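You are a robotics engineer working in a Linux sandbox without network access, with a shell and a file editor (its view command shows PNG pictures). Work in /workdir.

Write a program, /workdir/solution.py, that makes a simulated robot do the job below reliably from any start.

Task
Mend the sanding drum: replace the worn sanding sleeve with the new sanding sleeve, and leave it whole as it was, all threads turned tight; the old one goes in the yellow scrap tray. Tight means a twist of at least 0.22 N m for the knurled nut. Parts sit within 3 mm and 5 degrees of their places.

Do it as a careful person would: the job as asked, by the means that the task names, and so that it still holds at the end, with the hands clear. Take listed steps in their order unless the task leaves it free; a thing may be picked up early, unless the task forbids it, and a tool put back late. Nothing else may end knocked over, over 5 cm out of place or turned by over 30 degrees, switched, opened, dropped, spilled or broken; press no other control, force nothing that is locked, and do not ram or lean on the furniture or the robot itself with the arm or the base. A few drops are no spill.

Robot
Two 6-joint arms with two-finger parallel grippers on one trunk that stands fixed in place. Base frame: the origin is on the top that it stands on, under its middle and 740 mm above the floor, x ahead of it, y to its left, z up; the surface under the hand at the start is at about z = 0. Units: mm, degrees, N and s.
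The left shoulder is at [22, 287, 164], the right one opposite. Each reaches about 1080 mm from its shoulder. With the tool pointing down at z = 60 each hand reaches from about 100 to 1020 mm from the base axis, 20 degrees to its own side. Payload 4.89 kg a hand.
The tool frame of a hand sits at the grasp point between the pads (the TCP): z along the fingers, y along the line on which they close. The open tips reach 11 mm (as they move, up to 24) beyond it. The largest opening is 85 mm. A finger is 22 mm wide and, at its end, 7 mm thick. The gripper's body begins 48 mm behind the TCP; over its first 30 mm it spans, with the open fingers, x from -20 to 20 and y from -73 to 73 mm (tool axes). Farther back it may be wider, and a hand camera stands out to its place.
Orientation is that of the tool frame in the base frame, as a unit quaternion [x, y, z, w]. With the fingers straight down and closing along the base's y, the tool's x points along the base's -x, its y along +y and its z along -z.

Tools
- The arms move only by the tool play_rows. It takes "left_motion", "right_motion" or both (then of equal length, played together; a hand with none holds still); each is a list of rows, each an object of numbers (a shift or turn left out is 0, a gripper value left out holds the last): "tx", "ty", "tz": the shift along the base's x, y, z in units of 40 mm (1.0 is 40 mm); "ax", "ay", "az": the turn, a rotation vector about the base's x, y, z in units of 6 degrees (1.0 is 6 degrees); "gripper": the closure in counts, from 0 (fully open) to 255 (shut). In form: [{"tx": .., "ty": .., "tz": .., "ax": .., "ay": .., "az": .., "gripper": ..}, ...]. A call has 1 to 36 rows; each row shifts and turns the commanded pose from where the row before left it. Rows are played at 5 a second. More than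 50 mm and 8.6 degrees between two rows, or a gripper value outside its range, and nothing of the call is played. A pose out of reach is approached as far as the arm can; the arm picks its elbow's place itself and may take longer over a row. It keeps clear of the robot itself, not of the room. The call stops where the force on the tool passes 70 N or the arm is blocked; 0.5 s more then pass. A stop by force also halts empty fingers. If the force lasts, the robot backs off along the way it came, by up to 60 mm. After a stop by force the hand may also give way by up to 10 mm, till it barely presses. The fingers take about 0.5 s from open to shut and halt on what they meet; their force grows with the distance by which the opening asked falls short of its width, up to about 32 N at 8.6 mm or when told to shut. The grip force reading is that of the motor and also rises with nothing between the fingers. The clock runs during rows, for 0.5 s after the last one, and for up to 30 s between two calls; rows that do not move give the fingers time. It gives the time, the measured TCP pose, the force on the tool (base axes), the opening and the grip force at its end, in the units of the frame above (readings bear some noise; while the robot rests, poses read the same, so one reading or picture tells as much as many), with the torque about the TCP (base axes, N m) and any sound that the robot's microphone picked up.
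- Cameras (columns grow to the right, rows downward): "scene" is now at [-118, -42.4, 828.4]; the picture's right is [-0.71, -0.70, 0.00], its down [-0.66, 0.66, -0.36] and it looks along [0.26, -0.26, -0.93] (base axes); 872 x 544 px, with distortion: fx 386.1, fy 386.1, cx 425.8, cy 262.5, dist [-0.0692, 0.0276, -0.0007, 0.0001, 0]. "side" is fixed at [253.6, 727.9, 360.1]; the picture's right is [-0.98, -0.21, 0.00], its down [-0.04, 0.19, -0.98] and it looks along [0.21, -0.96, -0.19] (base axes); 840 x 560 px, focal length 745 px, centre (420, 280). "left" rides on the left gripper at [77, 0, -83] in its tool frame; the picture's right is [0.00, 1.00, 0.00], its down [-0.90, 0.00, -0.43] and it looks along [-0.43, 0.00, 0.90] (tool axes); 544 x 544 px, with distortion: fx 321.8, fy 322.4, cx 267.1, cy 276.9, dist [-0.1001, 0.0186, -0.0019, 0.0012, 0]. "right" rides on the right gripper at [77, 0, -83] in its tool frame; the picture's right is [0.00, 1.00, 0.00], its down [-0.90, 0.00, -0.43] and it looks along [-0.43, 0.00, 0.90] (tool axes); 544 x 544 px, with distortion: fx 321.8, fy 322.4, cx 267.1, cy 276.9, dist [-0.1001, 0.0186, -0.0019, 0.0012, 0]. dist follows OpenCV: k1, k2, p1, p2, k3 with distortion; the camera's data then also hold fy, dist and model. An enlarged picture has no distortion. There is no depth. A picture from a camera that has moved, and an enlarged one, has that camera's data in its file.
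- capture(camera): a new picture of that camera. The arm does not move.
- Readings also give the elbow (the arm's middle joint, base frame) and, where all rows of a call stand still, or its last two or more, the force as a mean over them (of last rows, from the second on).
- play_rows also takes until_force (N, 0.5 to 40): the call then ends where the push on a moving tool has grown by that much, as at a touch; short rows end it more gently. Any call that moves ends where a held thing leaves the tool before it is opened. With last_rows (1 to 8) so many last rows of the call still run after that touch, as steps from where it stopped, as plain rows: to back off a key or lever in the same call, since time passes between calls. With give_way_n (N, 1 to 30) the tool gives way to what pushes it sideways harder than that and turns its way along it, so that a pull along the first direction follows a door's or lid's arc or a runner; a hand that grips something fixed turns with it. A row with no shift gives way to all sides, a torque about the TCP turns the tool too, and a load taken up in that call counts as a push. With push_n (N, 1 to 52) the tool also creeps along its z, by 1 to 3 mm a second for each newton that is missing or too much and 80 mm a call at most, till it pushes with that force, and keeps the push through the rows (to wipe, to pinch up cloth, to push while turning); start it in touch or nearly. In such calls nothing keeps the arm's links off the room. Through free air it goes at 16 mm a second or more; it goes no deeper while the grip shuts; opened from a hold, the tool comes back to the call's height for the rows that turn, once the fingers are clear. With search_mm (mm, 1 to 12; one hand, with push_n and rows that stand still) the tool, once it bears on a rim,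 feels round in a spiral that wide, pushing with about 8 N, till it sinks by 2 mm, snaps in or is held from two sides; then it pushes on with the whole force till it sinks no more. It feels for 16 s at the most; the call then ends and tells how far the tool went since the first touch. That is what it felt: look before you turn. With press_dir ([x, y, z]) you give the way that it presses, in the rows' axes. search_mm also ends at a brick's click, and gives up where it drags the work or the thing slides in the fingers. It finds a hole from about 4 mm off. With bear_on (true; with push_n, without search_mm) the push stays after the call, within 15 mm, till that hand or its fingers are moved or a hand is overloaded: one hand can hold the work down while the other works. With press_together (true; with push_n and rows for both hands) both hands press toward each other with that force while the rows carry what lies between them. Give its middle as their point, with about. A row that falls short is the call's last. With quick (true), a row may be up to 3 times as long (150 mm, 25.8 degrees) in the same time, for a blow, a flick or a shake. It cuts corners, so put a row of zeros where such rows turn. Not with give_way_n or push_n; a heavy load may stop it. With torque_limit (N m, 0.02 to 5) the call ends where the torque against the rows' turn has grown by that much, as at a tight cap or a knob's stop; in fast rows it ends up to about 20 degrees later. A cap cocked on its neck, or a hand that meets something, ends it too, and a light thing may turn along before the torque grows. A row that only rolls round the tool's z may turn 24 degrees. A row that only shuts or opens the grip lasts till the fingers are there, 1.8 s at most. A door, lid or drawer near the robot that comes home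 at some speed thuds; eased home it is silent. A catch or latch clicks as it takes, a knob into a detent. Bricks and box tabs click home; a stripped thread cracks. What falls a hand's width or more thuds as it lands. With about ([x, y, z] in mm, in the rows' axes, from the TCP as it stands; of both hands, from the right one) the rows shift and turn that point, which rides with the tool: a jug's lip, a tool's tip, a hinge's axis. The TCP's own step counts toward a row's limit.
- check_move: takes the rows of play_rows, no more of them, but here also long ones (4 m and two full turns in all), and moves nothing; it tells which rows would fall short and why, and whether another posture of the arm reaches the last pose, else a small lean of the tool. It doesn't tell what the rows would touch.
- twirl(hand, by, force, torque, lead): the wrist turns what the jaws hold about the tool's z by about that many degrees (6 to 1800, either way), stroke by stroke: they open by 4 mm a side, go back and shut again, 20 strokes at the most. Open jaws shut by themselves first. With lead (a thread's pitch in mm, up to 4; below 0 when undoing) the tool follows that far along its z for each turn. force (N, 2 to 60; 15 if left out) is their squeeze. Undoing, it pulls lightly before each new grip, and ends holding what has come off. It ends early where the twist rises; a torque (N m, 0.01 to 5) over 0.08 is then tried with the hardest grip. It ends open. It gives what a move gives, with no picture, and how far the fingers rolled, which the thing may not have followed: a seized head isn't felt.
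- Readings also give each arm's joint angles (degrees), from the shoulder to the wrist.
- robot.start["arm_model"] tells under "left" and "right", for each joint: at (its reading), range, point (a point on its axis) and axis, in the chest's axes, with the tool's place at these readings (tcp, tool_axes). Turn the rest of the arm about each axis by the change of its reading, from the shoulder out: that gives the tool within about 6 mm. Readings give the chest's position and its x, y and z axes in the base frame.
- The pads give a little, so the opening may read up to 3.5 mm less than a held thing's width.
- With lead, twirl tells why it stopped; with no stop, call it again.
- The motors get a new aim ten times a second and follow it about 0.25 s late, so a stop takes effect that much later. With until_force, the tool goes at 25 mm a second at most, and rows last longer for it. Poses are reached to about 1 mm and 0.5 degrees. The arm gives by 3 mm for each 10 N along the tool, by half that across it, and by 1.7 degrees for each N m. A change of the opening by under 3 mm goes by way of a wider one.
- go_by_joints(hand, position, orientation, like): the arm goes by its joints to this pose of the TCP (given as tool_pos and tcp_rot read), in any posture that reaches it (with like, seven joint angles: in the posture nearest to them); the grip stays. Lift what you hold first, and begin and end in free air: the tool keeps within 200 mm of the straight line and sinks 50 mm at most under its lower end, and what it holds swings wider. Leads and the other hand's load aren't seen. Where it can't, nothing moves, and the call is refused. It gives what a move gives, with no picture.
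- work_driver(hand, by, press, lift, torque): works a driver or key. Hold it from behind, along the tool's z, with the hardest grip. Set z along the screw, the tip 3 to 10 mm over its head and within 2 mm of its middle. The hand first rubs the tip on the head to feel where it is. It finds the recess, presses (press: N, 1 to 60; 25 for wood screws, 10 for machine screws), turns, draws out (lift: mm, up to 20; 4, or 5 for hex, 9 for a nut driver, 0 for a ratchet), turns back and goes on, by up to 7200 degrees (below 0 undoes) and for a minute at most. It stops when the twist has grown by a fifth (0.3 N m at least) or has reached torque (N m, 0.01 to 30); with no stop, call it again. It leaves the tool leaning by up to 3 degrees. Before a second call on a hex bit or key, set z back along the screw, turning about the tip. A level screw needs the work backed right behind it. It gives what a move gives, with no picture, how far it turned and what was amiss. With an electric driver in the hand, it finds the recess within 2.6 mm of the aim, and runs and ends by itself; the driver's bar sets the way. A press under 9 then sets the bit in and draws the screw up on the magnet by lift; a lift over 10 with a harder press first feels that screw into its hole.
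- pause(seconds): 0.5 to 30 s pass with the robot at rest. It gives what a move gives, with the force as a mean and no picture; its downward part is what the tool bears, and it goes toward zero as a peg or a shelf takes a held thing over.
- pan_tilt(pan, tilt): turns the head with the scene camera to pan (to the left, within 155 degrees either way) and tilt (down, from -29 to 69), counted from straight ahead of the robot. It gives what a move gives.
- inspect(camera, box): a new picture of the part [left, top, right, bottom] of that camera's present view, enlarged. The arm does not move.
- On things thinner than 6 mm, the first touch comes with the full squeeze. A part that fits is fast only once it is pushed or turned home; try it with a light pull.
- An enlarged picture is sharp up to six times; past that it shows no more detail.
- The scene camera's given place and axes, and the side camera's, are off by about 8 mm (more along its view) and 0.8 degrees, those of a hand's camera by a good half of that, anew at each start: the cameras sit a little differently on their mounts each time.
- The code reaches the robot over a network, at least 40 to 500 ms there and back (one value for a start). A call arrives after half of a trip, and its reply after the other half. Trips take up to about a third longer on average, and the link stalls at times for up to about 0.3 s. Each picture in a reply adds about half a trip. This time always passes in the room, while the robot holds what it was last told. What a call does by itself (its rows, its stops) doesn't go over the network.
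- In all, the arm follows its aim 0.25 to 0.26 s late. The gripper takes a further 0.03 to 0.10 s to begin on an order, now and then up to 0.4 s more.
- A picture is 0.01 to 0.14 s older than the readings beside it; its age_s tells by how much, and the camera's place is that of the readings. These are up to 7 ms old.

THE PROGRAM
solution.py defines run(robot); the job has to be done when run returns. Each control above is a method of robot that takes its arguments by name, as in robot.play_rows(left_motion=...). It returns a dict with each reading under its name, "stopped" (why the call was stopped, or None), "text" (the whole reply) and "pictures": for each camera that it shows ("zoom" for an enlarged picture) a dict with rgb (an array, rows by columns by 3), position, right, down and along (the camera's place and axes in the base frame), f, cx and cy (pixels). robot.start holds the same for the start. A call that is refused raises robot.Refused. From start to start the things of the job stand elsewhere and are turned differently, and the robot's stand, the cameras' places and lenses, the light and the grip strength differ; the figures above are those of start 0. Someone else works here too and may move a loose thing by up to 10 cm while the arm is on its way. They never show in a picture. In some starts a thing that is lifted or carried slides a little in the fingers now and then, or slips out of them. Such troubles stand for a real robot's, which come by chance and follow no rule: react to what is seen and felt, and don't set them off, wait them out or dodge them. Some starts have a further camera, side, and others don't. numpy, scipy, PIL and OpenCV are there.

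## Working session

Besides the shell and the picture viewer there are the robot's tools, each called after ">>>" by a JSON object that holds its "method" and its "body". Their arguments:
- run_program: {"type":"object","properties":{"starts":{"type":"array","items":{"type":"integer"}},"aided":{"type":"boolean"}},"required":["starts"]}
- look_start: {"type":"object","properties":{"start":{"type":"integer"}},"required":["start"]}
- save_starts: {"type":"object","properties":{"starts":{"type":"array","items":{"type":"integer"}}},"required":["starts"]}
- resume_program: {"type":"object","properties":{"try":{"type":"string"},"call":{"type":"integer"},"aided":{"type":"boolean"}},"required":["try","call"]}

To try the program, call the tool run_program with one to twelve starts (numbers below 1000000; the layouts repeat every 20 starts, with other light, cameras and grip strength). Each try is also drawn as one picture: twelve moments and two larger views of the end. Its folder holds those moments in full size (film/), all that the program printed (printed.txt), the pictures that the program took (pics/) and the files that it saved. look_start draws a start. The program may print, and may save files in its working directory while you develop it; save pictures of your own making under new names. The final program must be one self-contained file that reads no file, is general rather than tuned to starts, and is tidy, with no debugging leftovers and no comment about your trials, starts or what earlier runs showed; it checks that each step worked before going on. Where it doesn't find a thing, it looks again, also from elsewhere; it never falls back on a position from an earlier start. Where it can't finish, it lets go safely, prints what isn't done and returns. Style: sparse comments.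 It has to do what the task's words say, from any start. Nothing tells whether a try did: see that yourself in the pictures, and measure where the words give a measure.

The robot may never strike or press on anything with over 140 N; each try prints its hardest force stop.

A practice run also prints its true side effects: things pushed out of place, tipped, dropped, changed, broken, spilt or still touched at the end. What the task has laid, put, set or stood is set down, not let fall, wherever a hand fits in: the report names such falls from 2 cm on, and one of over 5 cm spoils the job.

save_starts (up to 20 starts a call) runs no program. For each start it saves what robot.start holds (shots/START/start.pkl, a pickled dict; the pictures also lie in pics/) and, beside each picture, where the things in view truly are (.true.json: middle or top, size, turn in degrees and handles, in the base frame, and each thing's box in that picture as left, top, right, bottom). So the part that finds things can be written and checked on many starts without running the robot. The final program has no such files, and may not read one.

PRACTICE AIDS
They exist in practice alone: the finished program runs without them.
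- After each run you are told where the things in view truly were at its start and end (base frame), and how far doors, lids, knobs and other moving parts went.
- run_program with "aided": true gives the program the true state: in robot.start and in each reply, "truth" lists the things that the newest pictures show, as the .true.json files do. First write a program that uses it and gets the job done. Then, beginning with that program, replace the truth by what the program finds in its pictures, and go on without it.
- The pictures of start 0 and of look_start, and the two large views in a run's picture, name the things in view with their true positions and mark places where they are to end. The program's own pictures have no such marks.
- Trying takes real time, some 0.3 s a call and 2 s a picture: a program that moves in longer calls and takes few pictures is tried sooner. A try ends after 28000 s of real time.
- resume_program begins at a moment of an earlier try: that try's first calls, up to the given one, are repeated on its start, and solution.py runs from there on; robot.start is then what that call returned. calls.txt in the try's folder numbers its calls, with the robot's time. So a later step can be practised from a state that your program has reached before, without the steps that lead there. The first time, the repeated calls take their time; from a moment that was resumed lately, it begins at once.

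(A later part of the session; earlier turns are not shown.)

```bash
cd /workdir; cat src/job.py
```

```text
def on_drum(place):
    return place[2] > 30


class Job:
    def __init__(self, robot):
        self.robot = robot
        self.hand = Hand(robot, "left")
        self.lens, self.mount, self.grey = None, np.zeros(6), None
        self.axis = self.base = self.tray = self.leaflet = None
        self.places = {}  # the middle of each part's underside
        self.taken = []  # spots that looked free and were not
        self.held = self.held_at = self.span = None  # the part in the fingers, its underside from the TCP, its width
        self.sleeve_squeeze = SLEEVE_SQUEEZE

    # Seeing

    def look(self):
        pic = dict(self.robot.capture(camera="left")["pictures"]["left"])
        if self.lens is None:
            self.lens = self.hand.rot.inv().apply(pic["position"] - self.hand.pos)
        # The tool's own reading gives the camera's place in the frame that the arm moves in.
        pic["position"] = self.hand.pos + self.hand.rot.apply(self.lens)
        keep(self, pic)  # dev
        return View(pic, self.mount)

    def lookouts(self, near=None):
        """Wide views of the bench, the first one from over the given place."""
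        first = [] if near is None else [(*np.clip(near[:2], (230, -260), (420, 200)), 330)]
        for pose in (*first, *LOOKOUTS):
            self.travel(pose, 0)
            yield self.look()

    def floor_at(self, xy):
        return TRAY_FLOOR if self.tray.gap(np.r_[xy[:2], -50]) < 0 else 0.0

    def unclaimed(self, part, spots):
        known = [self.axis] + [place[:2] for other, place in self.places.items() if other is not part]
        apart = np.linalg.norm(spots[..., None, :2] - known, axis=-1).min(-1) > 20
        return (apart & (self.leaflet.gap(spots) > 5)) | (spots[..., 2] > 60)

    def spot_on_bench(self, view, part, near, reach, unless=()):
        top = self.floor_at(near) + part.height
        for xy, score in ring_peaks(view, part.rings, top, near[:2], reach, count=6):
            place = np.r_[xy, self.floor_at(xy)]
            hidden = post(self.axis, 18, STACK_TOP).gap(np.linspace(view.origin, [*xy, top], 100)).min() < 0
            free = not hidden and self.unclaimed(part, place) and all(distance(xy, p) > 20 for p in unless)
            if score > LEAST_SCORE:  # dev
                note("bench?", part.name, xy, score, free)  # dev
            if score > LEAST_SCORE and free and looks_like(view, self.grey, part, xy, top):
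                return place
        return None

    def spot_on_drum(self, view, part, least=LEAST_SCORE):
        tops = part.height + np.arange(part.seat - 5, SPINDLE_TOP + 3, 0.75)
        top, score = ring_height(view, part.rings, self.axis, tops)
        under = top - part.height
        note("drum?", part.name, "over seat", under - part.seat, score)  # dev
        if score > least and under > part.seat - 2.5 and looks_like(view, self.grey, part, self.axis, top):
            return np.r_[self.axis, part.seat if under < part.seat + 4.6 else under]
        return None

    def search(self, part, last, unless):
        for view in self.lookouts(last):
            place = self.spot_on_bench(view, part, view.origin + [80, 0, 0], 250, unless)
            if place is not None:
                return place
        raise Trouble(f"the {part.name} is nowhere to be seen")

    def locate(self, part):
        """Bring the open hand over the part, wherever it is now."""
        place, misses = self.places[part], []
        for _ in range(8):
            yaw = 0 if on_drum(place) else self.best_yaw(part, place, 1)
            if yaw is None:
                self.places[part] = place
                place = self.rescue(part)
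                continue
            self.travel(place + [0, 0, part.height + HOVER], yaw, 85)
            view = self.look()
            seen = self.spot_on_drum(view, part) if on_drum(place) else self.spot_on_bench(view, part, place, 25)
            if seen is None:
                misses.append(place)
                place = self.search(part, place, misses)
                continue
            self.places[part] = seen
            if np.linalg.norm(seen - place) < 8:
                return seen
            place = seen
        raise Trouble(f"the {part.name} was not found")

    def locate_tray(self):
        for view in self.lookouts(self.tray.centre):
            tray = find_tray(view, self.grey)
            note("tray", tray)  # dev
            if tray:
                self.tray = tray
                return
        raise Trouble("the scrap tray is nowhere to be seen")

    def check_hold(self):
        """See that the part still sits in the fingers as it was gripped."""
        part = self.held
        under = self.hand.pos + self.held_at
        found = ring_peaks(self.look(), part.rings, under[2] + part.height, under[:2], 8)
        note("hold", part.name, [(xy - under[:2], score) for xy, score in found])  # dev
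        if not self.holding():
            raise Trouble(f"the {part.name} is not in the fingers")
        if not found or found[0][1] < LEAST_SCORE or distance(found[0][0], under) > 3:
            raise Trouble(f"the {part.name} has slid in the fingers")

    # Finding room

    def obstacles(self, without):
        drum = [self.base, post(self.axis, 28, RUBBER_TOP), post(self.axis, 6, SPINDLE_TOP)]
        parts = [post(place[:2], part.radius, place[2] + part.height)
                 for part, place in self.places.items() if part is not without]
        return [self.leaflet, *self.tray.walls(), *drum, *parts]

    def room(self, part, tcp, yaw, tilt=0):
        """How far the open hand and its wrist stay from everything but this part."""
        turn, things = attitude(yaw, tilt), self.obstacles(part)
        points, wrist = turn.apply(hand_points(2 * part.radius + 18)) + tcp, wrist_points(tcp, turn)
        return min(*(thing.gap(points).min() for thing in things + ROBOT_PARTS),
                   *(thing.gap(wrist).min() - 55 for thing in things), wrist[:, 2].min() - 55,
                   distance(wrist[1], LEFT_BASE) - LEAST_REACH + 15)

    def best_yaw(self, part, place, least_room, tilt=0):
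        """A yaw in reach that leaves room round the part at this place, or None."""
        tcp = place - self.held_at if self.held else place + [0, 0, part.hold]
        rooms = {yaw: self.room(part, tcp, yaw, tilt) for yaw in yaws_at(tcp, 15)}
        ranked = sorted(rooms, key=lambda yaw: abs(yaw) / 60 - min(rooms[yaw], 22))
        return next((yaw for yaw in ranked if rooms[yaw] > least_room and self.in_reach(tcp, yaw, tilt)), None)

    def in_reach(self, goal, yaw, tilt):
        return self.hand.can_play(self.route(copy(self.hand), goal, yaw, None, tilt))

    def free_spot(self, part, tilt=0):
        """A place on the bench near the hand, well apart from everything else, and the hand's yaw there."""
        spots = level_grid((300, 0), 0, 300, 10).reshape(-1, 3)
        reach = np.linalg.norm(spots[:, :2] - LEFT_BASE, axis=1)
        things = [*self.obstacles(part), *ROBOT_PARTS, *self.taken, self.tray, post(self.axis, 68, BASE_TOP)]
        gaps = np.min([thing.gap(spots) for thing in things], 0) - part.radius
        costs = np.linalg.norm(spots[:, :2] - self.hand.pos[:2], axis=1) + 4 * np.maximum(50 - gaps, 0)
        costs += np.maximum(200 - spots[:, 0], 0) + np.maximum(360 - reach, 0)
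        fit = (gaps > 12) & (spots[:, 0] > 130) & (self.leaflet.ahead(spots) > 0) & (LEAST_REACH < reach) & (reach < 760)
        ranked = spots[fit][np.argsort(costs[fit])]
        for spot in [*ranked[:100], *ranked[100::4]]:
            yaw = self.best_yaw(part, spot, 15, tilt)
            if yaw is not None:
                return spot, yaw
        raise Trouble(f"there is no room for the {part.name}")

    # Handling

    def route(self, hand, goal, yaw, width, tilt):
        """Rows that go upright over everything on the bench, and roll where the camera is farther from the robot."""
        rows, step = [], 24 if self.held else 40
        if distance(hand.aim, goal) > 12 or abs(yaw - hand.yaw) > 5 or tilt != hand.tilt:
            start, end = off_base(hand.aim), off_base(goal)
            level = max(CLEAR, SPINDLE_TOP + 14 - self.held_at[2] if self.held else 0, min(hand.aim[2], goal[2]))
            line = np.linspace([*start, -48], [*end, -48])
            while self.leaflet and self.leaflet.gap(line + [0, 0, level]).min() < 70:
                level += 20
            here, there = (min(thing.gap(np.array(p)) for thing in ROBOT_PARTS) for p in (hand.aim, goal))
            both = np.intersect1d(yaws_at(start, 1), yaws_at(end, 1))
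            on_the_way = np.clip(yaw if here > there else hand.yaw, both[0], both[-1])
            if hand.aim[2] < level - 2:
                rows += hand.rows_to([*hand.aim[:2], level], step)
            rows += hand.rows_tilting(0, start, step) + hand.rows_rolling(on_the_way)
            rows += hand.rows_to([*end, max(level, goal[2])], step, width)
            rows += hand.rows_rolling(yaw) + hand.rows_tilting(tilt, goal, step)
        return rows + hand.rows_to(goal, step, width)

    def travel(self, goal, yaw, width=None, tilt=0):
        self.hand.play_free(self.route(self.hand, goal, yaw, width, tilt))

    def holding(self):
        return abs(self.hand.width - self.span + 1) < 3.5 and self.hand.squeeze > 2

    def pinch(self, force):
        """Shut the fingers with about this force."""
        hand, width = self.hand, self.span - 1.3 - force / 3.7
        for _ in range(6):
            hand.play([row(width=width), row()])
            if 0.75 * force < hand.squeeze < 1.4 * force or abs(hand.width - width) < 0.3:
                return
            width -= np.clip((force - hand.squeeze) / 6, -1, 1)

    def grasp(self, part):
        hand = self.hand
        place = self.places[part]
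        grasp = place + [0, 0, part.hold]
        hand.go([*grasp[:2], hand.aim[2]], width=2 * part.radius + 18)
        if hand.feel(grasp[2] + 1, 6):
            raise Trouble(f"the fingers met something beside the {part.name}")
        hand.settle(grasp)
        found = ring_peaks(self.look(), part.rings, place[2] + part.height, grasp[:2], 8)
        note("between", part.name, [(xy - grasp[:2], score) for xy, score in found])  # dev
        if not found or found[0][1] < LEAST_SCORE or distance(found[0][0], grasp) > 4:
            raise Trouble(f"the {part.name} is not between the fingers")
        self.close_on(part, place[2], 2 * part.radius)

    def close_on(self, part, underside, span):
        hand, self.span = self.hand, span
        if part in SLEEVES:
            # A harder grip would clamp the sleeve to the rubber drum.
            self.pinch(self.sleeve_squeeze)
        else:
            hand.play(rows_shutting(span))
        if not self.holding():
            raise Trouble(f"the fingers missed the {part.name}")
        self.held, self.held_at = part, np.array([0, 0, underside - hand.pos[2]])

    def release(self):
        hand, part = self.hand, self.held
        under = hand.pos + self.held_at
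        on_axis = distance(under, self.axis) < 8 and on_drum(under)
        self.places[part] = np.r_[self.axis, under[2]] if on_axis else np.r_[under[:2], self.floor_at(under)]
        self.held = None
        hand.grip(2 * part.radius + 16)
        hand.go([*hand.aim[:2], under[2] + part.height + HOVER])

    def lift_off_drum(self):
        for force in (8, 12, 16):
            if not self.hand.feel(SPINDLE_TOP + 15 - self.held_at[2], force):
                return
        raise Trouble(f"the {self.held.name} does not come off")

    def set_down(self, spot, yaw, tilt=0):
        hand, part = self.hand, self.held
        rest = spot[2] - self.held_at[2]
        self.travel([*spot[:2], rest + 60], yaw, tilt=tilt)
        for _ in range(3):
            if not hand.feel(rest - 6, 3) or hand.pos[2] < rest + 3:
                break
        self.look()  # dev
        if hand.pos[2] > rest + 15:
            self.taken.append(post(spot[:2], 40, 50))
            raise Trouble(f"something is in the way of the {part.name}")
        if not self.holding():
            raise Trouble(f"the {part.name} is not in the fingers")
        self.release()

    def let_go(self):
        """After trouble: put down what is still held, and rise."""
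        hand, part = self.hand, self.held
        hand.play([row(), row()])
        hand.sync()
        if part and self.holding():
            under = hand.pos + self.held_at
            if distance(under, self.axis) < 8 and on_drum(under) and under[2] < SPINDLE_TOP - 2:
                hand.feel(part.seat - self.held_at[2], 5)
                self.release()
            else:
                self.set_down(*self.free_spot(part))
        elif part:
            self.places[part] = np.r_[hand.pos[:2], 0]
        self.held = None
        hand.grip(min(hand.width + 16, 85) if hand.squeeze > 2 else hand.width)
        hand.go([*hand.aim[:2], max(hand.aim[2], CLEAR)])

    # Parts that fell

    def guesses(self, part):
        """Places near which the part may touch what bears it."""
        yield np.r_[self.places[part][:2], 0]
        if part in SLEEVES:
            yield from (np.r_[self.axis, RUBBER_TOP - depth] for depth in (19, 6))
        for first in self.lookouts(self.places[part]):
            spots = level_grid(self.hand.aim, 0, 220, 5).reshape(-1, 3)
            self.hand.go(self.hand.aim + [0, 80, 0])
            views = [first, self.look()]
            spots = spots[views[0].sample(spots)[1] & views[1].sample(spots)[1] & self.unclaimed(part, spots)]
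            poses = fit_poses(views, part, spots, 5, 4)
            note("wide", poses)  # dev
            yield from (middle * [1, 1, 0] for score, middle, _ in poses[:2] if score > 0.38)

    def find_pose(self, part):
        """The middle of a part that lies any way up, and the way its top points."""
        for guess in self.guesses(part):
            spots = level_grid(guess, guess[2], 24, 3).reshape(-1, 3)
            spots, views = spots[self.unclaimed(part, spots)], []
            for yaw in (0, 90, -110):
                self.travel([*off_base(np.clip(guess[:2], (200, -290), (460, 240))), CLEAR + guess[2] / 2], yaw, 85)
                views.append(self.look())
            for score, middle, up in fit_poses(views, part, spots, 3, 1):
                note("pose", part.name, score, middle, up)  # dev
                if score > 0.42 and self.unclaimed(part, middle):
                    return middle, up if part is NUT or up[2] > 0 else -up
        raise Trouble(f"the {part.name} is nowhere to be seen")

    def righting_grips(self, part, middle, up):
        """Ways to grip the part (TCP, yaw, tilt, width), each with the turn to give it then, the best first."""
        ways = []
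        for top, yaw, tilt in product([up] if part is NUT else [up, -up], yaws_at(middle, 5), TILTS):
            x, y, z = about_z(-yaw).apply(top)
            by_ends = abs(y) > 0.99
            if abs(y) > 0.15 and not by_ends or z < -0.4 and part is not NUT:
                continue
            tcp = middle + attitude(yaw, tilt).apply([0, 0, part.radius if by_ends else 12])
            tips = 21 * np.cos(np.radians(tilt)) + 11 * abs(np.sin(np.radians(tilt)))
            tcp[2] = max(tcp[2], self.floor_at(middle) + tips + 2)
            room = self.room(part, tcp, yaw, tilt)
            # A part that is nearly upright drops onto its face; one that is upside down goes onto its side first.
            most = 70 if z > -0.4 else 85
            turn = -np.clip(np.degrees(np.arctan2(x, z)), -most, most)
            merit = min(room, 12) - abs(tilt) / 8 - 20 * abs(y * np.hypot(x, z))
            if by_ends or not TILTS[0] <= tilt + turn <= TILTS[-1]:
                merit, turn = merit - 16, 0
            if room > -3:
                span = part.height if by_ends else 2 * part.radius
                ways.append((merit - abs(tilt + turn) / 16, tcp, yaw, tilt, span, turn))
        return [way[1:] for way in sorted(ways, key=lambda way: -way[0])]

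    def stand_up(self, part, middle, up):
        hand = self.hand
        way = next((way for way in self.righting_grips(part, middle, up)[:40] if self.in_reach(*way[:3])), None)
        if way is None:
            raise Trouble(f"the fingers cannot get at the {part.name}")
        tcp, yaw, tilt, span, turn = way
        note("way", way, self.room(part, *way[:3]))  # dev
        self.travel(tcp + [0, 0, HOVER], yaw, 2 * part.radius + 18, tilt)
        if hand.feel(tcp[2], 6) and hand.pos[2] > tcp[2] + 6:
            raise Trouble(f"the fingers met something beside the {part.name}")
        self.look()  # dev
        righting = attitude(yaw, turn) * about_z(-yaw)
        underside = righting.apply(middle - hand.pos)[2] - resting_height(part, righting.apply(up))
        self.close_on(part, hand.pos[2] + underside, span)
        self.set_down(*self.free_spot(part, tilt + turn), tilt + turn)

    def rescue(self, part):
        """The part may lean, lie on its side or be hemmed in: see that it stands free, and return its place."""
        self.travel([*self.axis, part.seat + part.height + HOVER + 20], 0, 85)
        # The bare rubber drum has one of a sleeve's two rings.
        place = self.spot_on_drum(self.look(), part, 0.45 if part in SLEEVES else LEAST_SCORE)
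        if place is not None:
            self.places[part] = place
            return place
        for _ in range(5):
            middle, up = self.find_pose(part)
            place = self.places[part] = np.r_[middle[:2], self.floor_at(middle)]
            flat = up[2] > 0.99 and middle[2] < place[2] + part.height / 2 + 3
            if flat and self.best_yaw(part, place, 5) is not None:
                return place
            self.taken.append(post(place[:2], 5, 0))
            self.stand_up(part, middle, up)
        raise Trouble(f"the {part.name} does not stay upright")

    # The nut

    def unscrew(self):
        """Turn the gripped nut stroke by stroke until it lifts."""
        hand = self.hand
        low, high = hand.roll_range()
        for _ in range(10):
            hand.play([row(width=46)] + hand.rows_rolling(low) + rows_shutting(self.span))
            if not self.holding():
                raise Trouble("the fingers missed the nut")
            turned = hand.aim + [0, 0, STROKE_LEAD]
            stroke = hand.rows_rolling(high, STROKE_LEAD) + hand.rows_to(turned + [0, 0, 3.5])
            if hand.play(stroke + [row()]):
                raise Trouble("the nut is stuck")
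            note("lag", hand.aim[2] - hand.pos[2])  # dev
            if hand.aim[2] - hand.pos[2] < 1.5 and not hand.feel(turned[2] + 12, 8):
                return
            hand.play(hand.rows_to(turned))
        raise Trouble("the nut does not come loose")

    def start_thread(self):
        hand = self.hand
        for _ in range(3):
            low, high = hand.roll_range()
            if hand.yaw < high - 20:
                hand.play([row(width=46)] + hand.rows_rolling(high) + rows_shutting(self.span))
            hand.play(hand.rows_rolling(low, -STROKE_LEAD), push_n=5)
            level = hand.pos[2]
            hand.play(hand.rows_to([*self.axis, level + 3]) + [row()])
            caught = hand.pos[2] < level + 1.5
            hand.play(hand.rows_to([*self.axis, level]))
            note("caught", caught, level)  # dev
            if caught:
                return
        raise Trouble("the nut's thread does not catch")

    def run_down(self):
        """Light strokes that end short of the seat, or where the nut begins to bear."""
        hand = self.hand
        low, high = hand.roll_range()
        lowest = NUT.seat + NUT.hold
        light_grip = rows_shutting(self.span)[:2] + [row(width=29.7), row()]
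        for _ in range(int((hand.pos[2] + self.held_at[2] - NUT.seat) / STROKE_LEAD)):
            hand.play([row(width=44)] + hand.rows_rolling(high) + light_grip)
            if hand.play(hand.rows_rolling(low, -min(STROKE_LEAD, hand.aim[2] - lowest)), torque_limit=0.15):
                break

    # The steps

    def park_right_arm(self):
        """A wall on the right leaves that arm's elbow too little room, so it waits overhead."""
        right, left = Hand(self.robot, "right"), self.hand
        left.play_free(left.rows_to([*left.aim[:2], 400]) + left.rows_to([400, 160, 400]))
        right.go([430, -287, 520])
        right.tilt = -75
        right.play_free(right.rows_to([490, -287, 920]) + right.rows_to([380, 20, 930], swing=40 - right.yaw))

    def survey(self):
        for view in self.lookouts():
            self.grey = np.median(view.rgb[:300].reshape(-1, 3), 0)
            self.tray = self.tray or find_tray(view, self.grey)
            self.leaflet = self.leaflet or find_leaflet(view)
            if self.leaflet and self.axis is None:
                self.axis = find_drum(view, self.grey, self.leaflet)
            if self.tray and self.axis is not None:
                break
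        else:
            raise Trouble("the drum, the tray or the leaflet is not to be seen")
        sleeve = self.spot_on_bench(view, NEW, view.origin + [80, 0, 0], 280)
        self.places[NEW] = self.search(NEW, None, ()) if sleeve is None else sleeve
        note("survey", self.tray, self.leaflet, self.axis, self.places[NEW])  # dev

    def measure_drum(self):
        views = []
        for offset, yaw in (((0, 0, 160), 0), ((10, 45, 54), 0), ((10, -45, 54), 0), ((0, 0, 54), -120),
                            ((0, 0, 54), 0), ((0, 0, 54), 100), ((0, 0, 15), 100)):
            self.travel(np.r_[self.axis, STACK_TOP] + offset, yaw, 85)
            views.append(self.look())
        mount, self.axis, agreed = fit_mount(views, self.axis)
        if not agreed:
            raise Trouble("the views of the drum do not agree")
        self.mount = mount
        self.base = find_base(View(views[0].pic, mount), self.grey, self.axis)
        note("base", self.base)  # dev
        for part in (WORN, PLATE, DISC, NUT):
            self.places[part] = np.r_[self.axis, part.seat]

    def take_off(self, part):
        if on_drum(self.locate(part)):
            self.grasp(part)
            if part is NUT:
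                self.unscrew()
            self.lift_off_drum()
            self.look()  # dev
            self.set_down(*self.free_spot(part))
        self.locate(part)

    def scrap(self, sleeve):
        self.locate(sleeve)
        self.grasp(sleeve)
        if on_drum(self.places[sleeve]):
            self.hand.feel(sleeve.seat + 58 - self.held_at[2], 12)
            if not self.rubber_stayed():
                self.sleeve_squeeze *= 0.75
                raise Trouble("the rubber drum comes along with the sleeve")
            self.lift_off_drum()
        self.locate_tray()
        spot = np.r_[self.tray.centre, TRAY_FLOOR]
        yaw = self.best_yaw(sleeve, spot, 1)
        if yaw is None:
            raise Trouble("the scrap tray is out of reach")
        self.set_down(spot, yaw)
        self.locate(sleeve)
        self.locate_tray()
        if self.tray.gap(self.places[sleeve] - [0, 0, 50]) > -sleeve.radius + 6:
            raise Trouble("the worn sleeve is not in the tray")

    def rubber_stayed(self):
        """Whether the dark rubber drum shows under the lifted sleeve."""
        view = self.look()
        wall = np.vstack([circle(self.axis, z, 25) for z in (50, 58, 66)])
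        toward = (view.origin[:2] - self.axis) / distance(view.origin, self.axis)
        _, _, val = hue_sat_val(view.sample(wall[(wall[:, :2] - self.axis) @ toward > 21])[0], self.grey)
        return np.mean(val < 0.6) > 0.7

    def slide_on(self):
        """Lower the held part over the spindle, feeling for the hole where it bears on a rim."""
        hand, part = self.hand, self.held
        mouth = RUBBER_TOP if part in SLEEVES else SPINDLE_TOP
        rest = (THREAD_START if part is NUT else part.seat) - self.held_at[2]
        above = np.r_[self.axis, mouth + 4] - self.held_at
        hand.go(above)
        hand.settle(above)
        for _ in range(3):
            hand.feel(rest - 4, 4)
            note("slide", part.name, hand.pos - [*self.axis, rest])  # dev
            if hand.pos[2] > rest + 2:
                hand.play([row(), row()], push_n=7, search_mm=4)
                note("searched", part.name, hand.pos - [*self.axis, rest], hand.lean)  # dev
            if hand.pos[2] < rest + (2 if part is NUT else 4):
                return
        raise Trouble(f"the {part.name} does not go on")

    def seated(self, part):
        place = self.locate(part)
        return on_drum(place) and place[2] < (THREAD_START + 4 if part is NUT else part.seat + 1)

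    def put_on(self, part):
        if not self.seated(part):
            self.grasp(part)
            self.travel(np.r_[self.axis, SPINDLE_TOP + 15] - self.held_at, 0)
            self.check_hold()
            if part is NUT:
                self.travel(self.hand.aim, self.hand.roll_range()[1])
            self.slide_on()
            if part is NUT:
                self.start_thread()
                self.run_down()
            self.release()
        if not self.seated(part):
            raise Trouble(f"the {part.name} is not on its seat")

    def tighten(self):
        hand = self.hand
        grasp = self.locate(NUT) + [0, 0, NUT.hold]
        hand.grip(48)
        hand.feel(grasp[2] + 1, 6)
        hand.settle(grasp)
        for torque in TORQUES:
            if "rose to the torque" in hand.twirl(by=720, force=15, torque=torque, lead=PITCH):
                break
        else:
            raise Trouble("the nut does not get tight")
        hand.go([*self.axis, STACK_TOP + HOVER])
        if self.locate(NUT)[2] != NUT.seat:
            raise Trouble("the nut binds above its seat")

    def stand_clear(self):
        self.hand.go([*self.hand.aim[:2], 330])

    def persist(self, step, *parts):
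        for attempt in range(TRIES):
            try:
                fell = self.held and not self.holding()
                if attempt:
                    self.let_go()
                if parts and (fell or attempt > 1):
                    self.rescue(*parts)
                return step(*parts)
            except (Trouble, self.robot.Refused):
                note("TROUBLE", step.__name__, _sys.exc_info()[1])  # dev
                if attempt == TRIES - 1:
                    raise


def run(robot):
    job = Job(robot)
    steps = [("move the right arm aside", job.park_right_arm),
             ("find the parts", job.survey),
             ("measure the drum", job.measure_drum),
             *((f"take off the {part.name}", job.take_off, part) for part in (NUT, DISC, PLATE)),
             ("put the worn sleeve in the tray", job.scrap, WORN),
             *((f"put on the {part.name}", job.put_on, part) for part in (NEW, PLATE, DISC, NUT)),
             ("tighten the nut", job.tighten),
             ("take the hand away", job.stand_clear)]
    for done, (_, step, *args) in enumerate(steps):
        note("STEP", _)  # dev
        try:
            job.persist(step, *args)
        except Exception as trouble:
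            note("CRASH", _tb.format_exc())  # dev
            try:
                job.let_go()
                job.stand_clear()
            except (Trouble, robot.Refused) as further:
                print(f"The hand could not be taken away: {further}.")
            print(f"Stopped: {trouble}. Not done: {', '.join(name for name, *_ in steps[done:])}.")
            return
    print("The new sleeve is on the drum, the nut is tight and the worn sleeve is in the tray.")
```

```bash
cd /workdir; cat src/head.py src/hand.py; cat exp.py
```

```text
"""Replace the worn sleeve of the sanding drum, with the left hand and its camera."""
from collections import namedtuple
from copy import copy
from itertools import groupby, product

import cv2
import numpy as np
from scipy.optimize import least_squares
from scipy.spatial.transform import Rotation as Rot

DOWN = Rot.from_quat([0, 1, 0, 0])

# seat: height of the underside on the drum; hold: height of the TCP over the underside;
# rings: round edges seen from above, as (radius, depth below the top, weight)
Part = namedtuple("Part", "name radius height seat hold rings")
SLEEVE_RINGS = ((26.9, 0, 1.0), (25.0, 0, 1.0))
NUT = Part("knurled nut", 17.0, 18.0, 113.0, 27.0, ((16.7, 0, 1.0), (5.5, 0, 0.7)))
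DISC = Part("guide disc", 27.0, 12.0, 101.0, 22.5, ((26.55, 0, 1.0), (5.1, 0, 0.4)))
PLATE = Part("pressure plate", 26.5, 9.0, 92.0, 21.8, ((26.0, 0, 1.0), (5.0, 0, 0.4)))
WORN = Part("worn sleeve", 27.5, 49.0, 42.0, 48.0, SLEEVE_RINGS)
NEW = Part("new sleeve", 27.5, 49.0, 42.0, 48.0, SLEEVE_RINGS)
SLEEVES = (WORN, NEW)
COLLAR_RADIUS, COLLAR_HEIGHT = 9.5, 6.0

STACK_RINGS = NUT.rings + ((26.55, 18, 1.0),)
STACK_TOP = NUT.seat + NUT.height
SPINDLE_TOP = 129.0
THREAD_START = 122.0
RUBBER_TOP = 92.0
BASE_TOP = 8.0
TRAY_FLOOR = 4.0
LEAFLET_LEAN = np.radians(22)

PITCH = 1.5
STROKE = 330.0
STROKE_LEAD = PITCH * STROKE / 360
TORQUES = (0.4, 0.4, 0.3, 0.3)
SLEEVE_SQUEEZE = 9.0
HOVER = 60.0
CLEAR = 172.0
TRIES = 6
LEAST_SCORE = 0.25
TILTS = range(-25, 61, 5)
LEFT_BASE, RIGHT_BASE = (60, 420), (60, -420)
LEAST_REACH = 290.0
LOOKOUTS = ((310, -60, 400), (330, 130, 400), (310, -220, 380), (420, 0, 420), (220, -30, 400))


class Trouble(Exception):
    """A step did not work."""
def row(shift=(0, 0, 0), turn=(0, 0, 0), width=None):
    values = dict(zip(("tx", "ty", "tz", "ax", "ay", "az"), np.r_[np.divide(shift, 40), np.divide(turn, 6)].tolist()))
    if width is not None:
        values["gripper"] = int(np.clip(round((85 - width) * 3), 0, 255))
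    return values


def rows_shutting(span):
    """The fingers meet a thing this wide softly before they squeeze."""
    return [row(width=span + gap) for gap in (3.4, 0, -3.4)] + [row(width=0)]


def about_z(degrees):
    return Rot.from_euler("z", degrees, degrees=True)


def attitude(yaw, tilt):
    return Rot.from_euler("yz", [tilt, yaw], degrees=True)


def distance(a, b):
    """How far apart two places are, seen from above."""
    return float(np.hypot(a[0] - b[0], a[1] - b[1]))


class Hand:
    """One arm and the pose that it was last told: aim, yaw (not wrapped) and lean from straight down.

    tilt is the lean that is wanted, about the line on which the fingers close; above 0 it lifts the camera.
    """

    def __init__(self, robot, side):
        self.robot, self.side, self.reply = robot, side, robot.start
        self.sense, self.tilt = 1 if side == "right" else -1, 0
        self.sync()

    def reading(self, name):
        return np.array(self.reply[f"{self.side}_{name}"], float)

    @property
    def pos(self):
        return self.reading("tool_pos")

    @property
    def rot(self):
        return Rot.from_quat(self.reading("tcp_rot"))

    @property
    def width(self):
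        return float(self.reading("grip_width"))

    @property
    def squeeze(self):
        return float(self.reading("finger_force"))

    def sync(self):
        joints, turn = self.reading("joint angles"), self.rot * DOWN.inv()
        rough = self.sense * (joints[0] - joints[-1])
        self.aim = self.pos
        self.yaw = rough + (turn.as_euler("xyz", degrees=True)[2] - rough + 180) % 360 - 180
        self.lean = (about_z(-self.yaw) * turn).as_rotvec(degrees=True)

    def roll_range(self):
        middle = self.sense * self.reading("joint angles")[0]
        return middle - STROKE / 2, middle + STROKE / 2

    def rows_to(self, goal, step=40.0, width=None, swing=0.0):
        """Rows along a straight line, which also bring the tool to its tilt."""
        shift = np.asarray(goal, float) - self.aim
        before = about_z(self.yaw) * Rot.from_rotvec(self.lean, degrees=True)
        turn = (attitude(self.yaw + swing, self.tilt) * before.inv()).as_rotvec(degrees=True)
        count = int(max(np.linalg.norm(shift) / step, np.linalg.norm(turn) / 6)) + 1
        self.aim, self.yaw, self.lean = np.array(goal, float), self.yaw + swing, np.array([0.0, self.tilt, 0.0])
        return [row(shift / count, turn / count, width)] * count

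    def rows_tilting(self, tilt, over, step):
        self.tilt = tilt
        return self.rows_to([*over[:2], self.aim[2]], step)

    def rows_rolling(self, yaw, rise=0.0):
        count = int(np.ceil(abs(yaw - self.yaw) / 23.9))
        rows = [row((0, 0, rise / count), (0, 0, (yaw - self.yaw) / count)) for _ in range(count)]
        self.aim, self.yaw = self.aim + [0, 0, rise if count else 0], yaw
        return rows

    def can_play(self, rows):
        runs = [(step, len(list(same))) for step, same in groupby(rows)]
        long_rows = [{key: value * count for key, value in step.items()} for step, count in runs]
        text = self.robot.check_move(**{self.side + "_motion": long_rows})["text"]
        note("check", text[:200])  # dev
        return "every row is in reach" in text

    def play(self, rows, **options):
        """Returns why the rows were stopped, or None."""
        for first in range(0, len(rows), 36):
            self.reply = self.robot.play_rows(**{self.side + "_motion": rows[first:first + 36]}, **options)
            stopped = self.reply["stopped"]
            if stopped or "push_n" in options or "out of reach" in self.reply["text"]:
                self.sync()
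            if stopped and "left the tool" in stopped:
                raise Trouble("the part slipped out of the fingers")
            if stopped:
                return stopped
        return None

    def play_free(self, rows):
        """Rows through free air, which end at rest."""
        goal = self.aim
        stopped = self.play(rows + [row(), row()])
        miss = np.linalg.norm(self.pos - goal)
        if miss > 3:
            note("miss", self.pos - goal)  # dev
            self.sync()
        if stopped or miss > 20:
            raise Trouble(f"the arm did not get there ({stopped or 'it fell short'})")

    def go(self, goal, width=None):
        self.play_free(self.rows_to(goal, width=width))

    def settle(self, goal):
        for _ in range(3):
            miss = np.asarray(goal) - self.pos
            if np.abs(miss).max() < 0.55:
                return
            self.play(self.rows_to(self.aim + np.clip(0.8 * miss, -4, 4)) + [row()])

    def feel(self, z, force):
        """Go straight up or down to this height; True if something was met on the way."""
        return bool(self.play(self.rows_to([*self.aim[:2], z], step=4.0) + [row()], until_force=force))

    def grip(self, width):
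        self.play([row(width=width)])

    def twirl(self, **options):
        self.reply = self.robot.twirl(hand=self.side, **options)
        self.sync()
        return self.reply["stopped"] or ""
TN = {NUT.name: "knurled nut", DISC.name: "guide disc", PLATE.name: "pressure plate", WORN.name: "worn sanding sleeve", NEW.name: "new sanding sleeve"}
def true_of(part):
    t = next((t for t in _STATE["truth"] or [] if t["name"] == TN[part.name]), None)
    return t and (t["centre"], t["tilt"])
def move_to(job, part, xy):
    place, hand, up = job.locate(part), job.hand, np.array([0, 0, 1.0])
    there = next((w for w in job.righting_grips(part, np.r_[xy, part.height / 2], up)[:60] if job.in_reach(*w[:3])), None)
    if there is None:
        return None
    mid = place + [0, 0, part.height / 2]
    tcp, yaw, tilt = next(w for w in job.righting_grips(part, mid, up) if w[2] == there[2] and job.in_reach(*w[:3]))[:3]
    job.travel(tcp + [0, 0, HOVER], yaw, 2 * part.radius + 18, tilt)
    hand.feel(tcp[2], 6)
    job.close_on(part, 0, 2 * part.radius)
    job.set_down(np.r_[there[0][:2], 0], there[1], tilt)
    job.travel([*job.axis, 220], 0)
    job.places[part] = place
    return there[1:3]
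def fetch(job, part):
    job.locate(part); job.grasp(part); job.set_down(*job.free_spot(part))
def run(robot):
    job = Job(robot)
    rng = np.random.default_rng(int(abs(robot.start["left_tool_pos"][0]) * 1000))
    for step, *a in [(job.park_right_arm,), (job.survey,), (job.measure_drum,), (job.take_off, NUT), (job.take_off, DISC)]:
        job.persist(step, *a)
    out = []
    for n in range(6):
        part = (DISC, NUT, NEW)[rng.integers(3)]
        for _ in range(500):
            kind = n % 3
            if kind == 0:
                a = rng.uniform(-1.45, -0.2); xy = LEFT_BASE + rng.uniform(150, 270) * np.array([np.cos(a), np.sin(a)])
            elif kind == 1:
                a = rng.uniform(-1.3, 1.3); xy = rng.uniform(75, 140) * np.array([np.cos(a), np.sin(a)])
            else:
                xy = rng.uniform((150, -250), (520, 300))
            gap = min(t.gap(np.r_[xy, 2]) for t in job.obstacles(part) + [job.tray]) - part.radius
            if gap > 4 and job.leaflet.ahead(np.r_[xy, 0]) > 0 and (kind < 2 or gap < 10):
                break
        tag = f"{part.name[:3]}({xy[0]:.0f},{xy[1]:.0f})"
        note("TARGET", tag)
        try:
            way = move_to(job, part, xy)
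        except (Trouble, StopIteration) as e:
            note("SETUP", e); out.append(tag + " setup"); job.let_go(); job.persist(job.locate, part); continue
        if way is None:
            out.append(tag + " NOWAY"); continue
        try:
            job.persist(lambda part: fetch(job, part), part)
            out.append(f"{tag} t{way[1]} ok")
        except Trouble as e:
            note("FAILED", e); out.append(f"{tag} FAIL {e}"); break
    print("; ".join(out))
```

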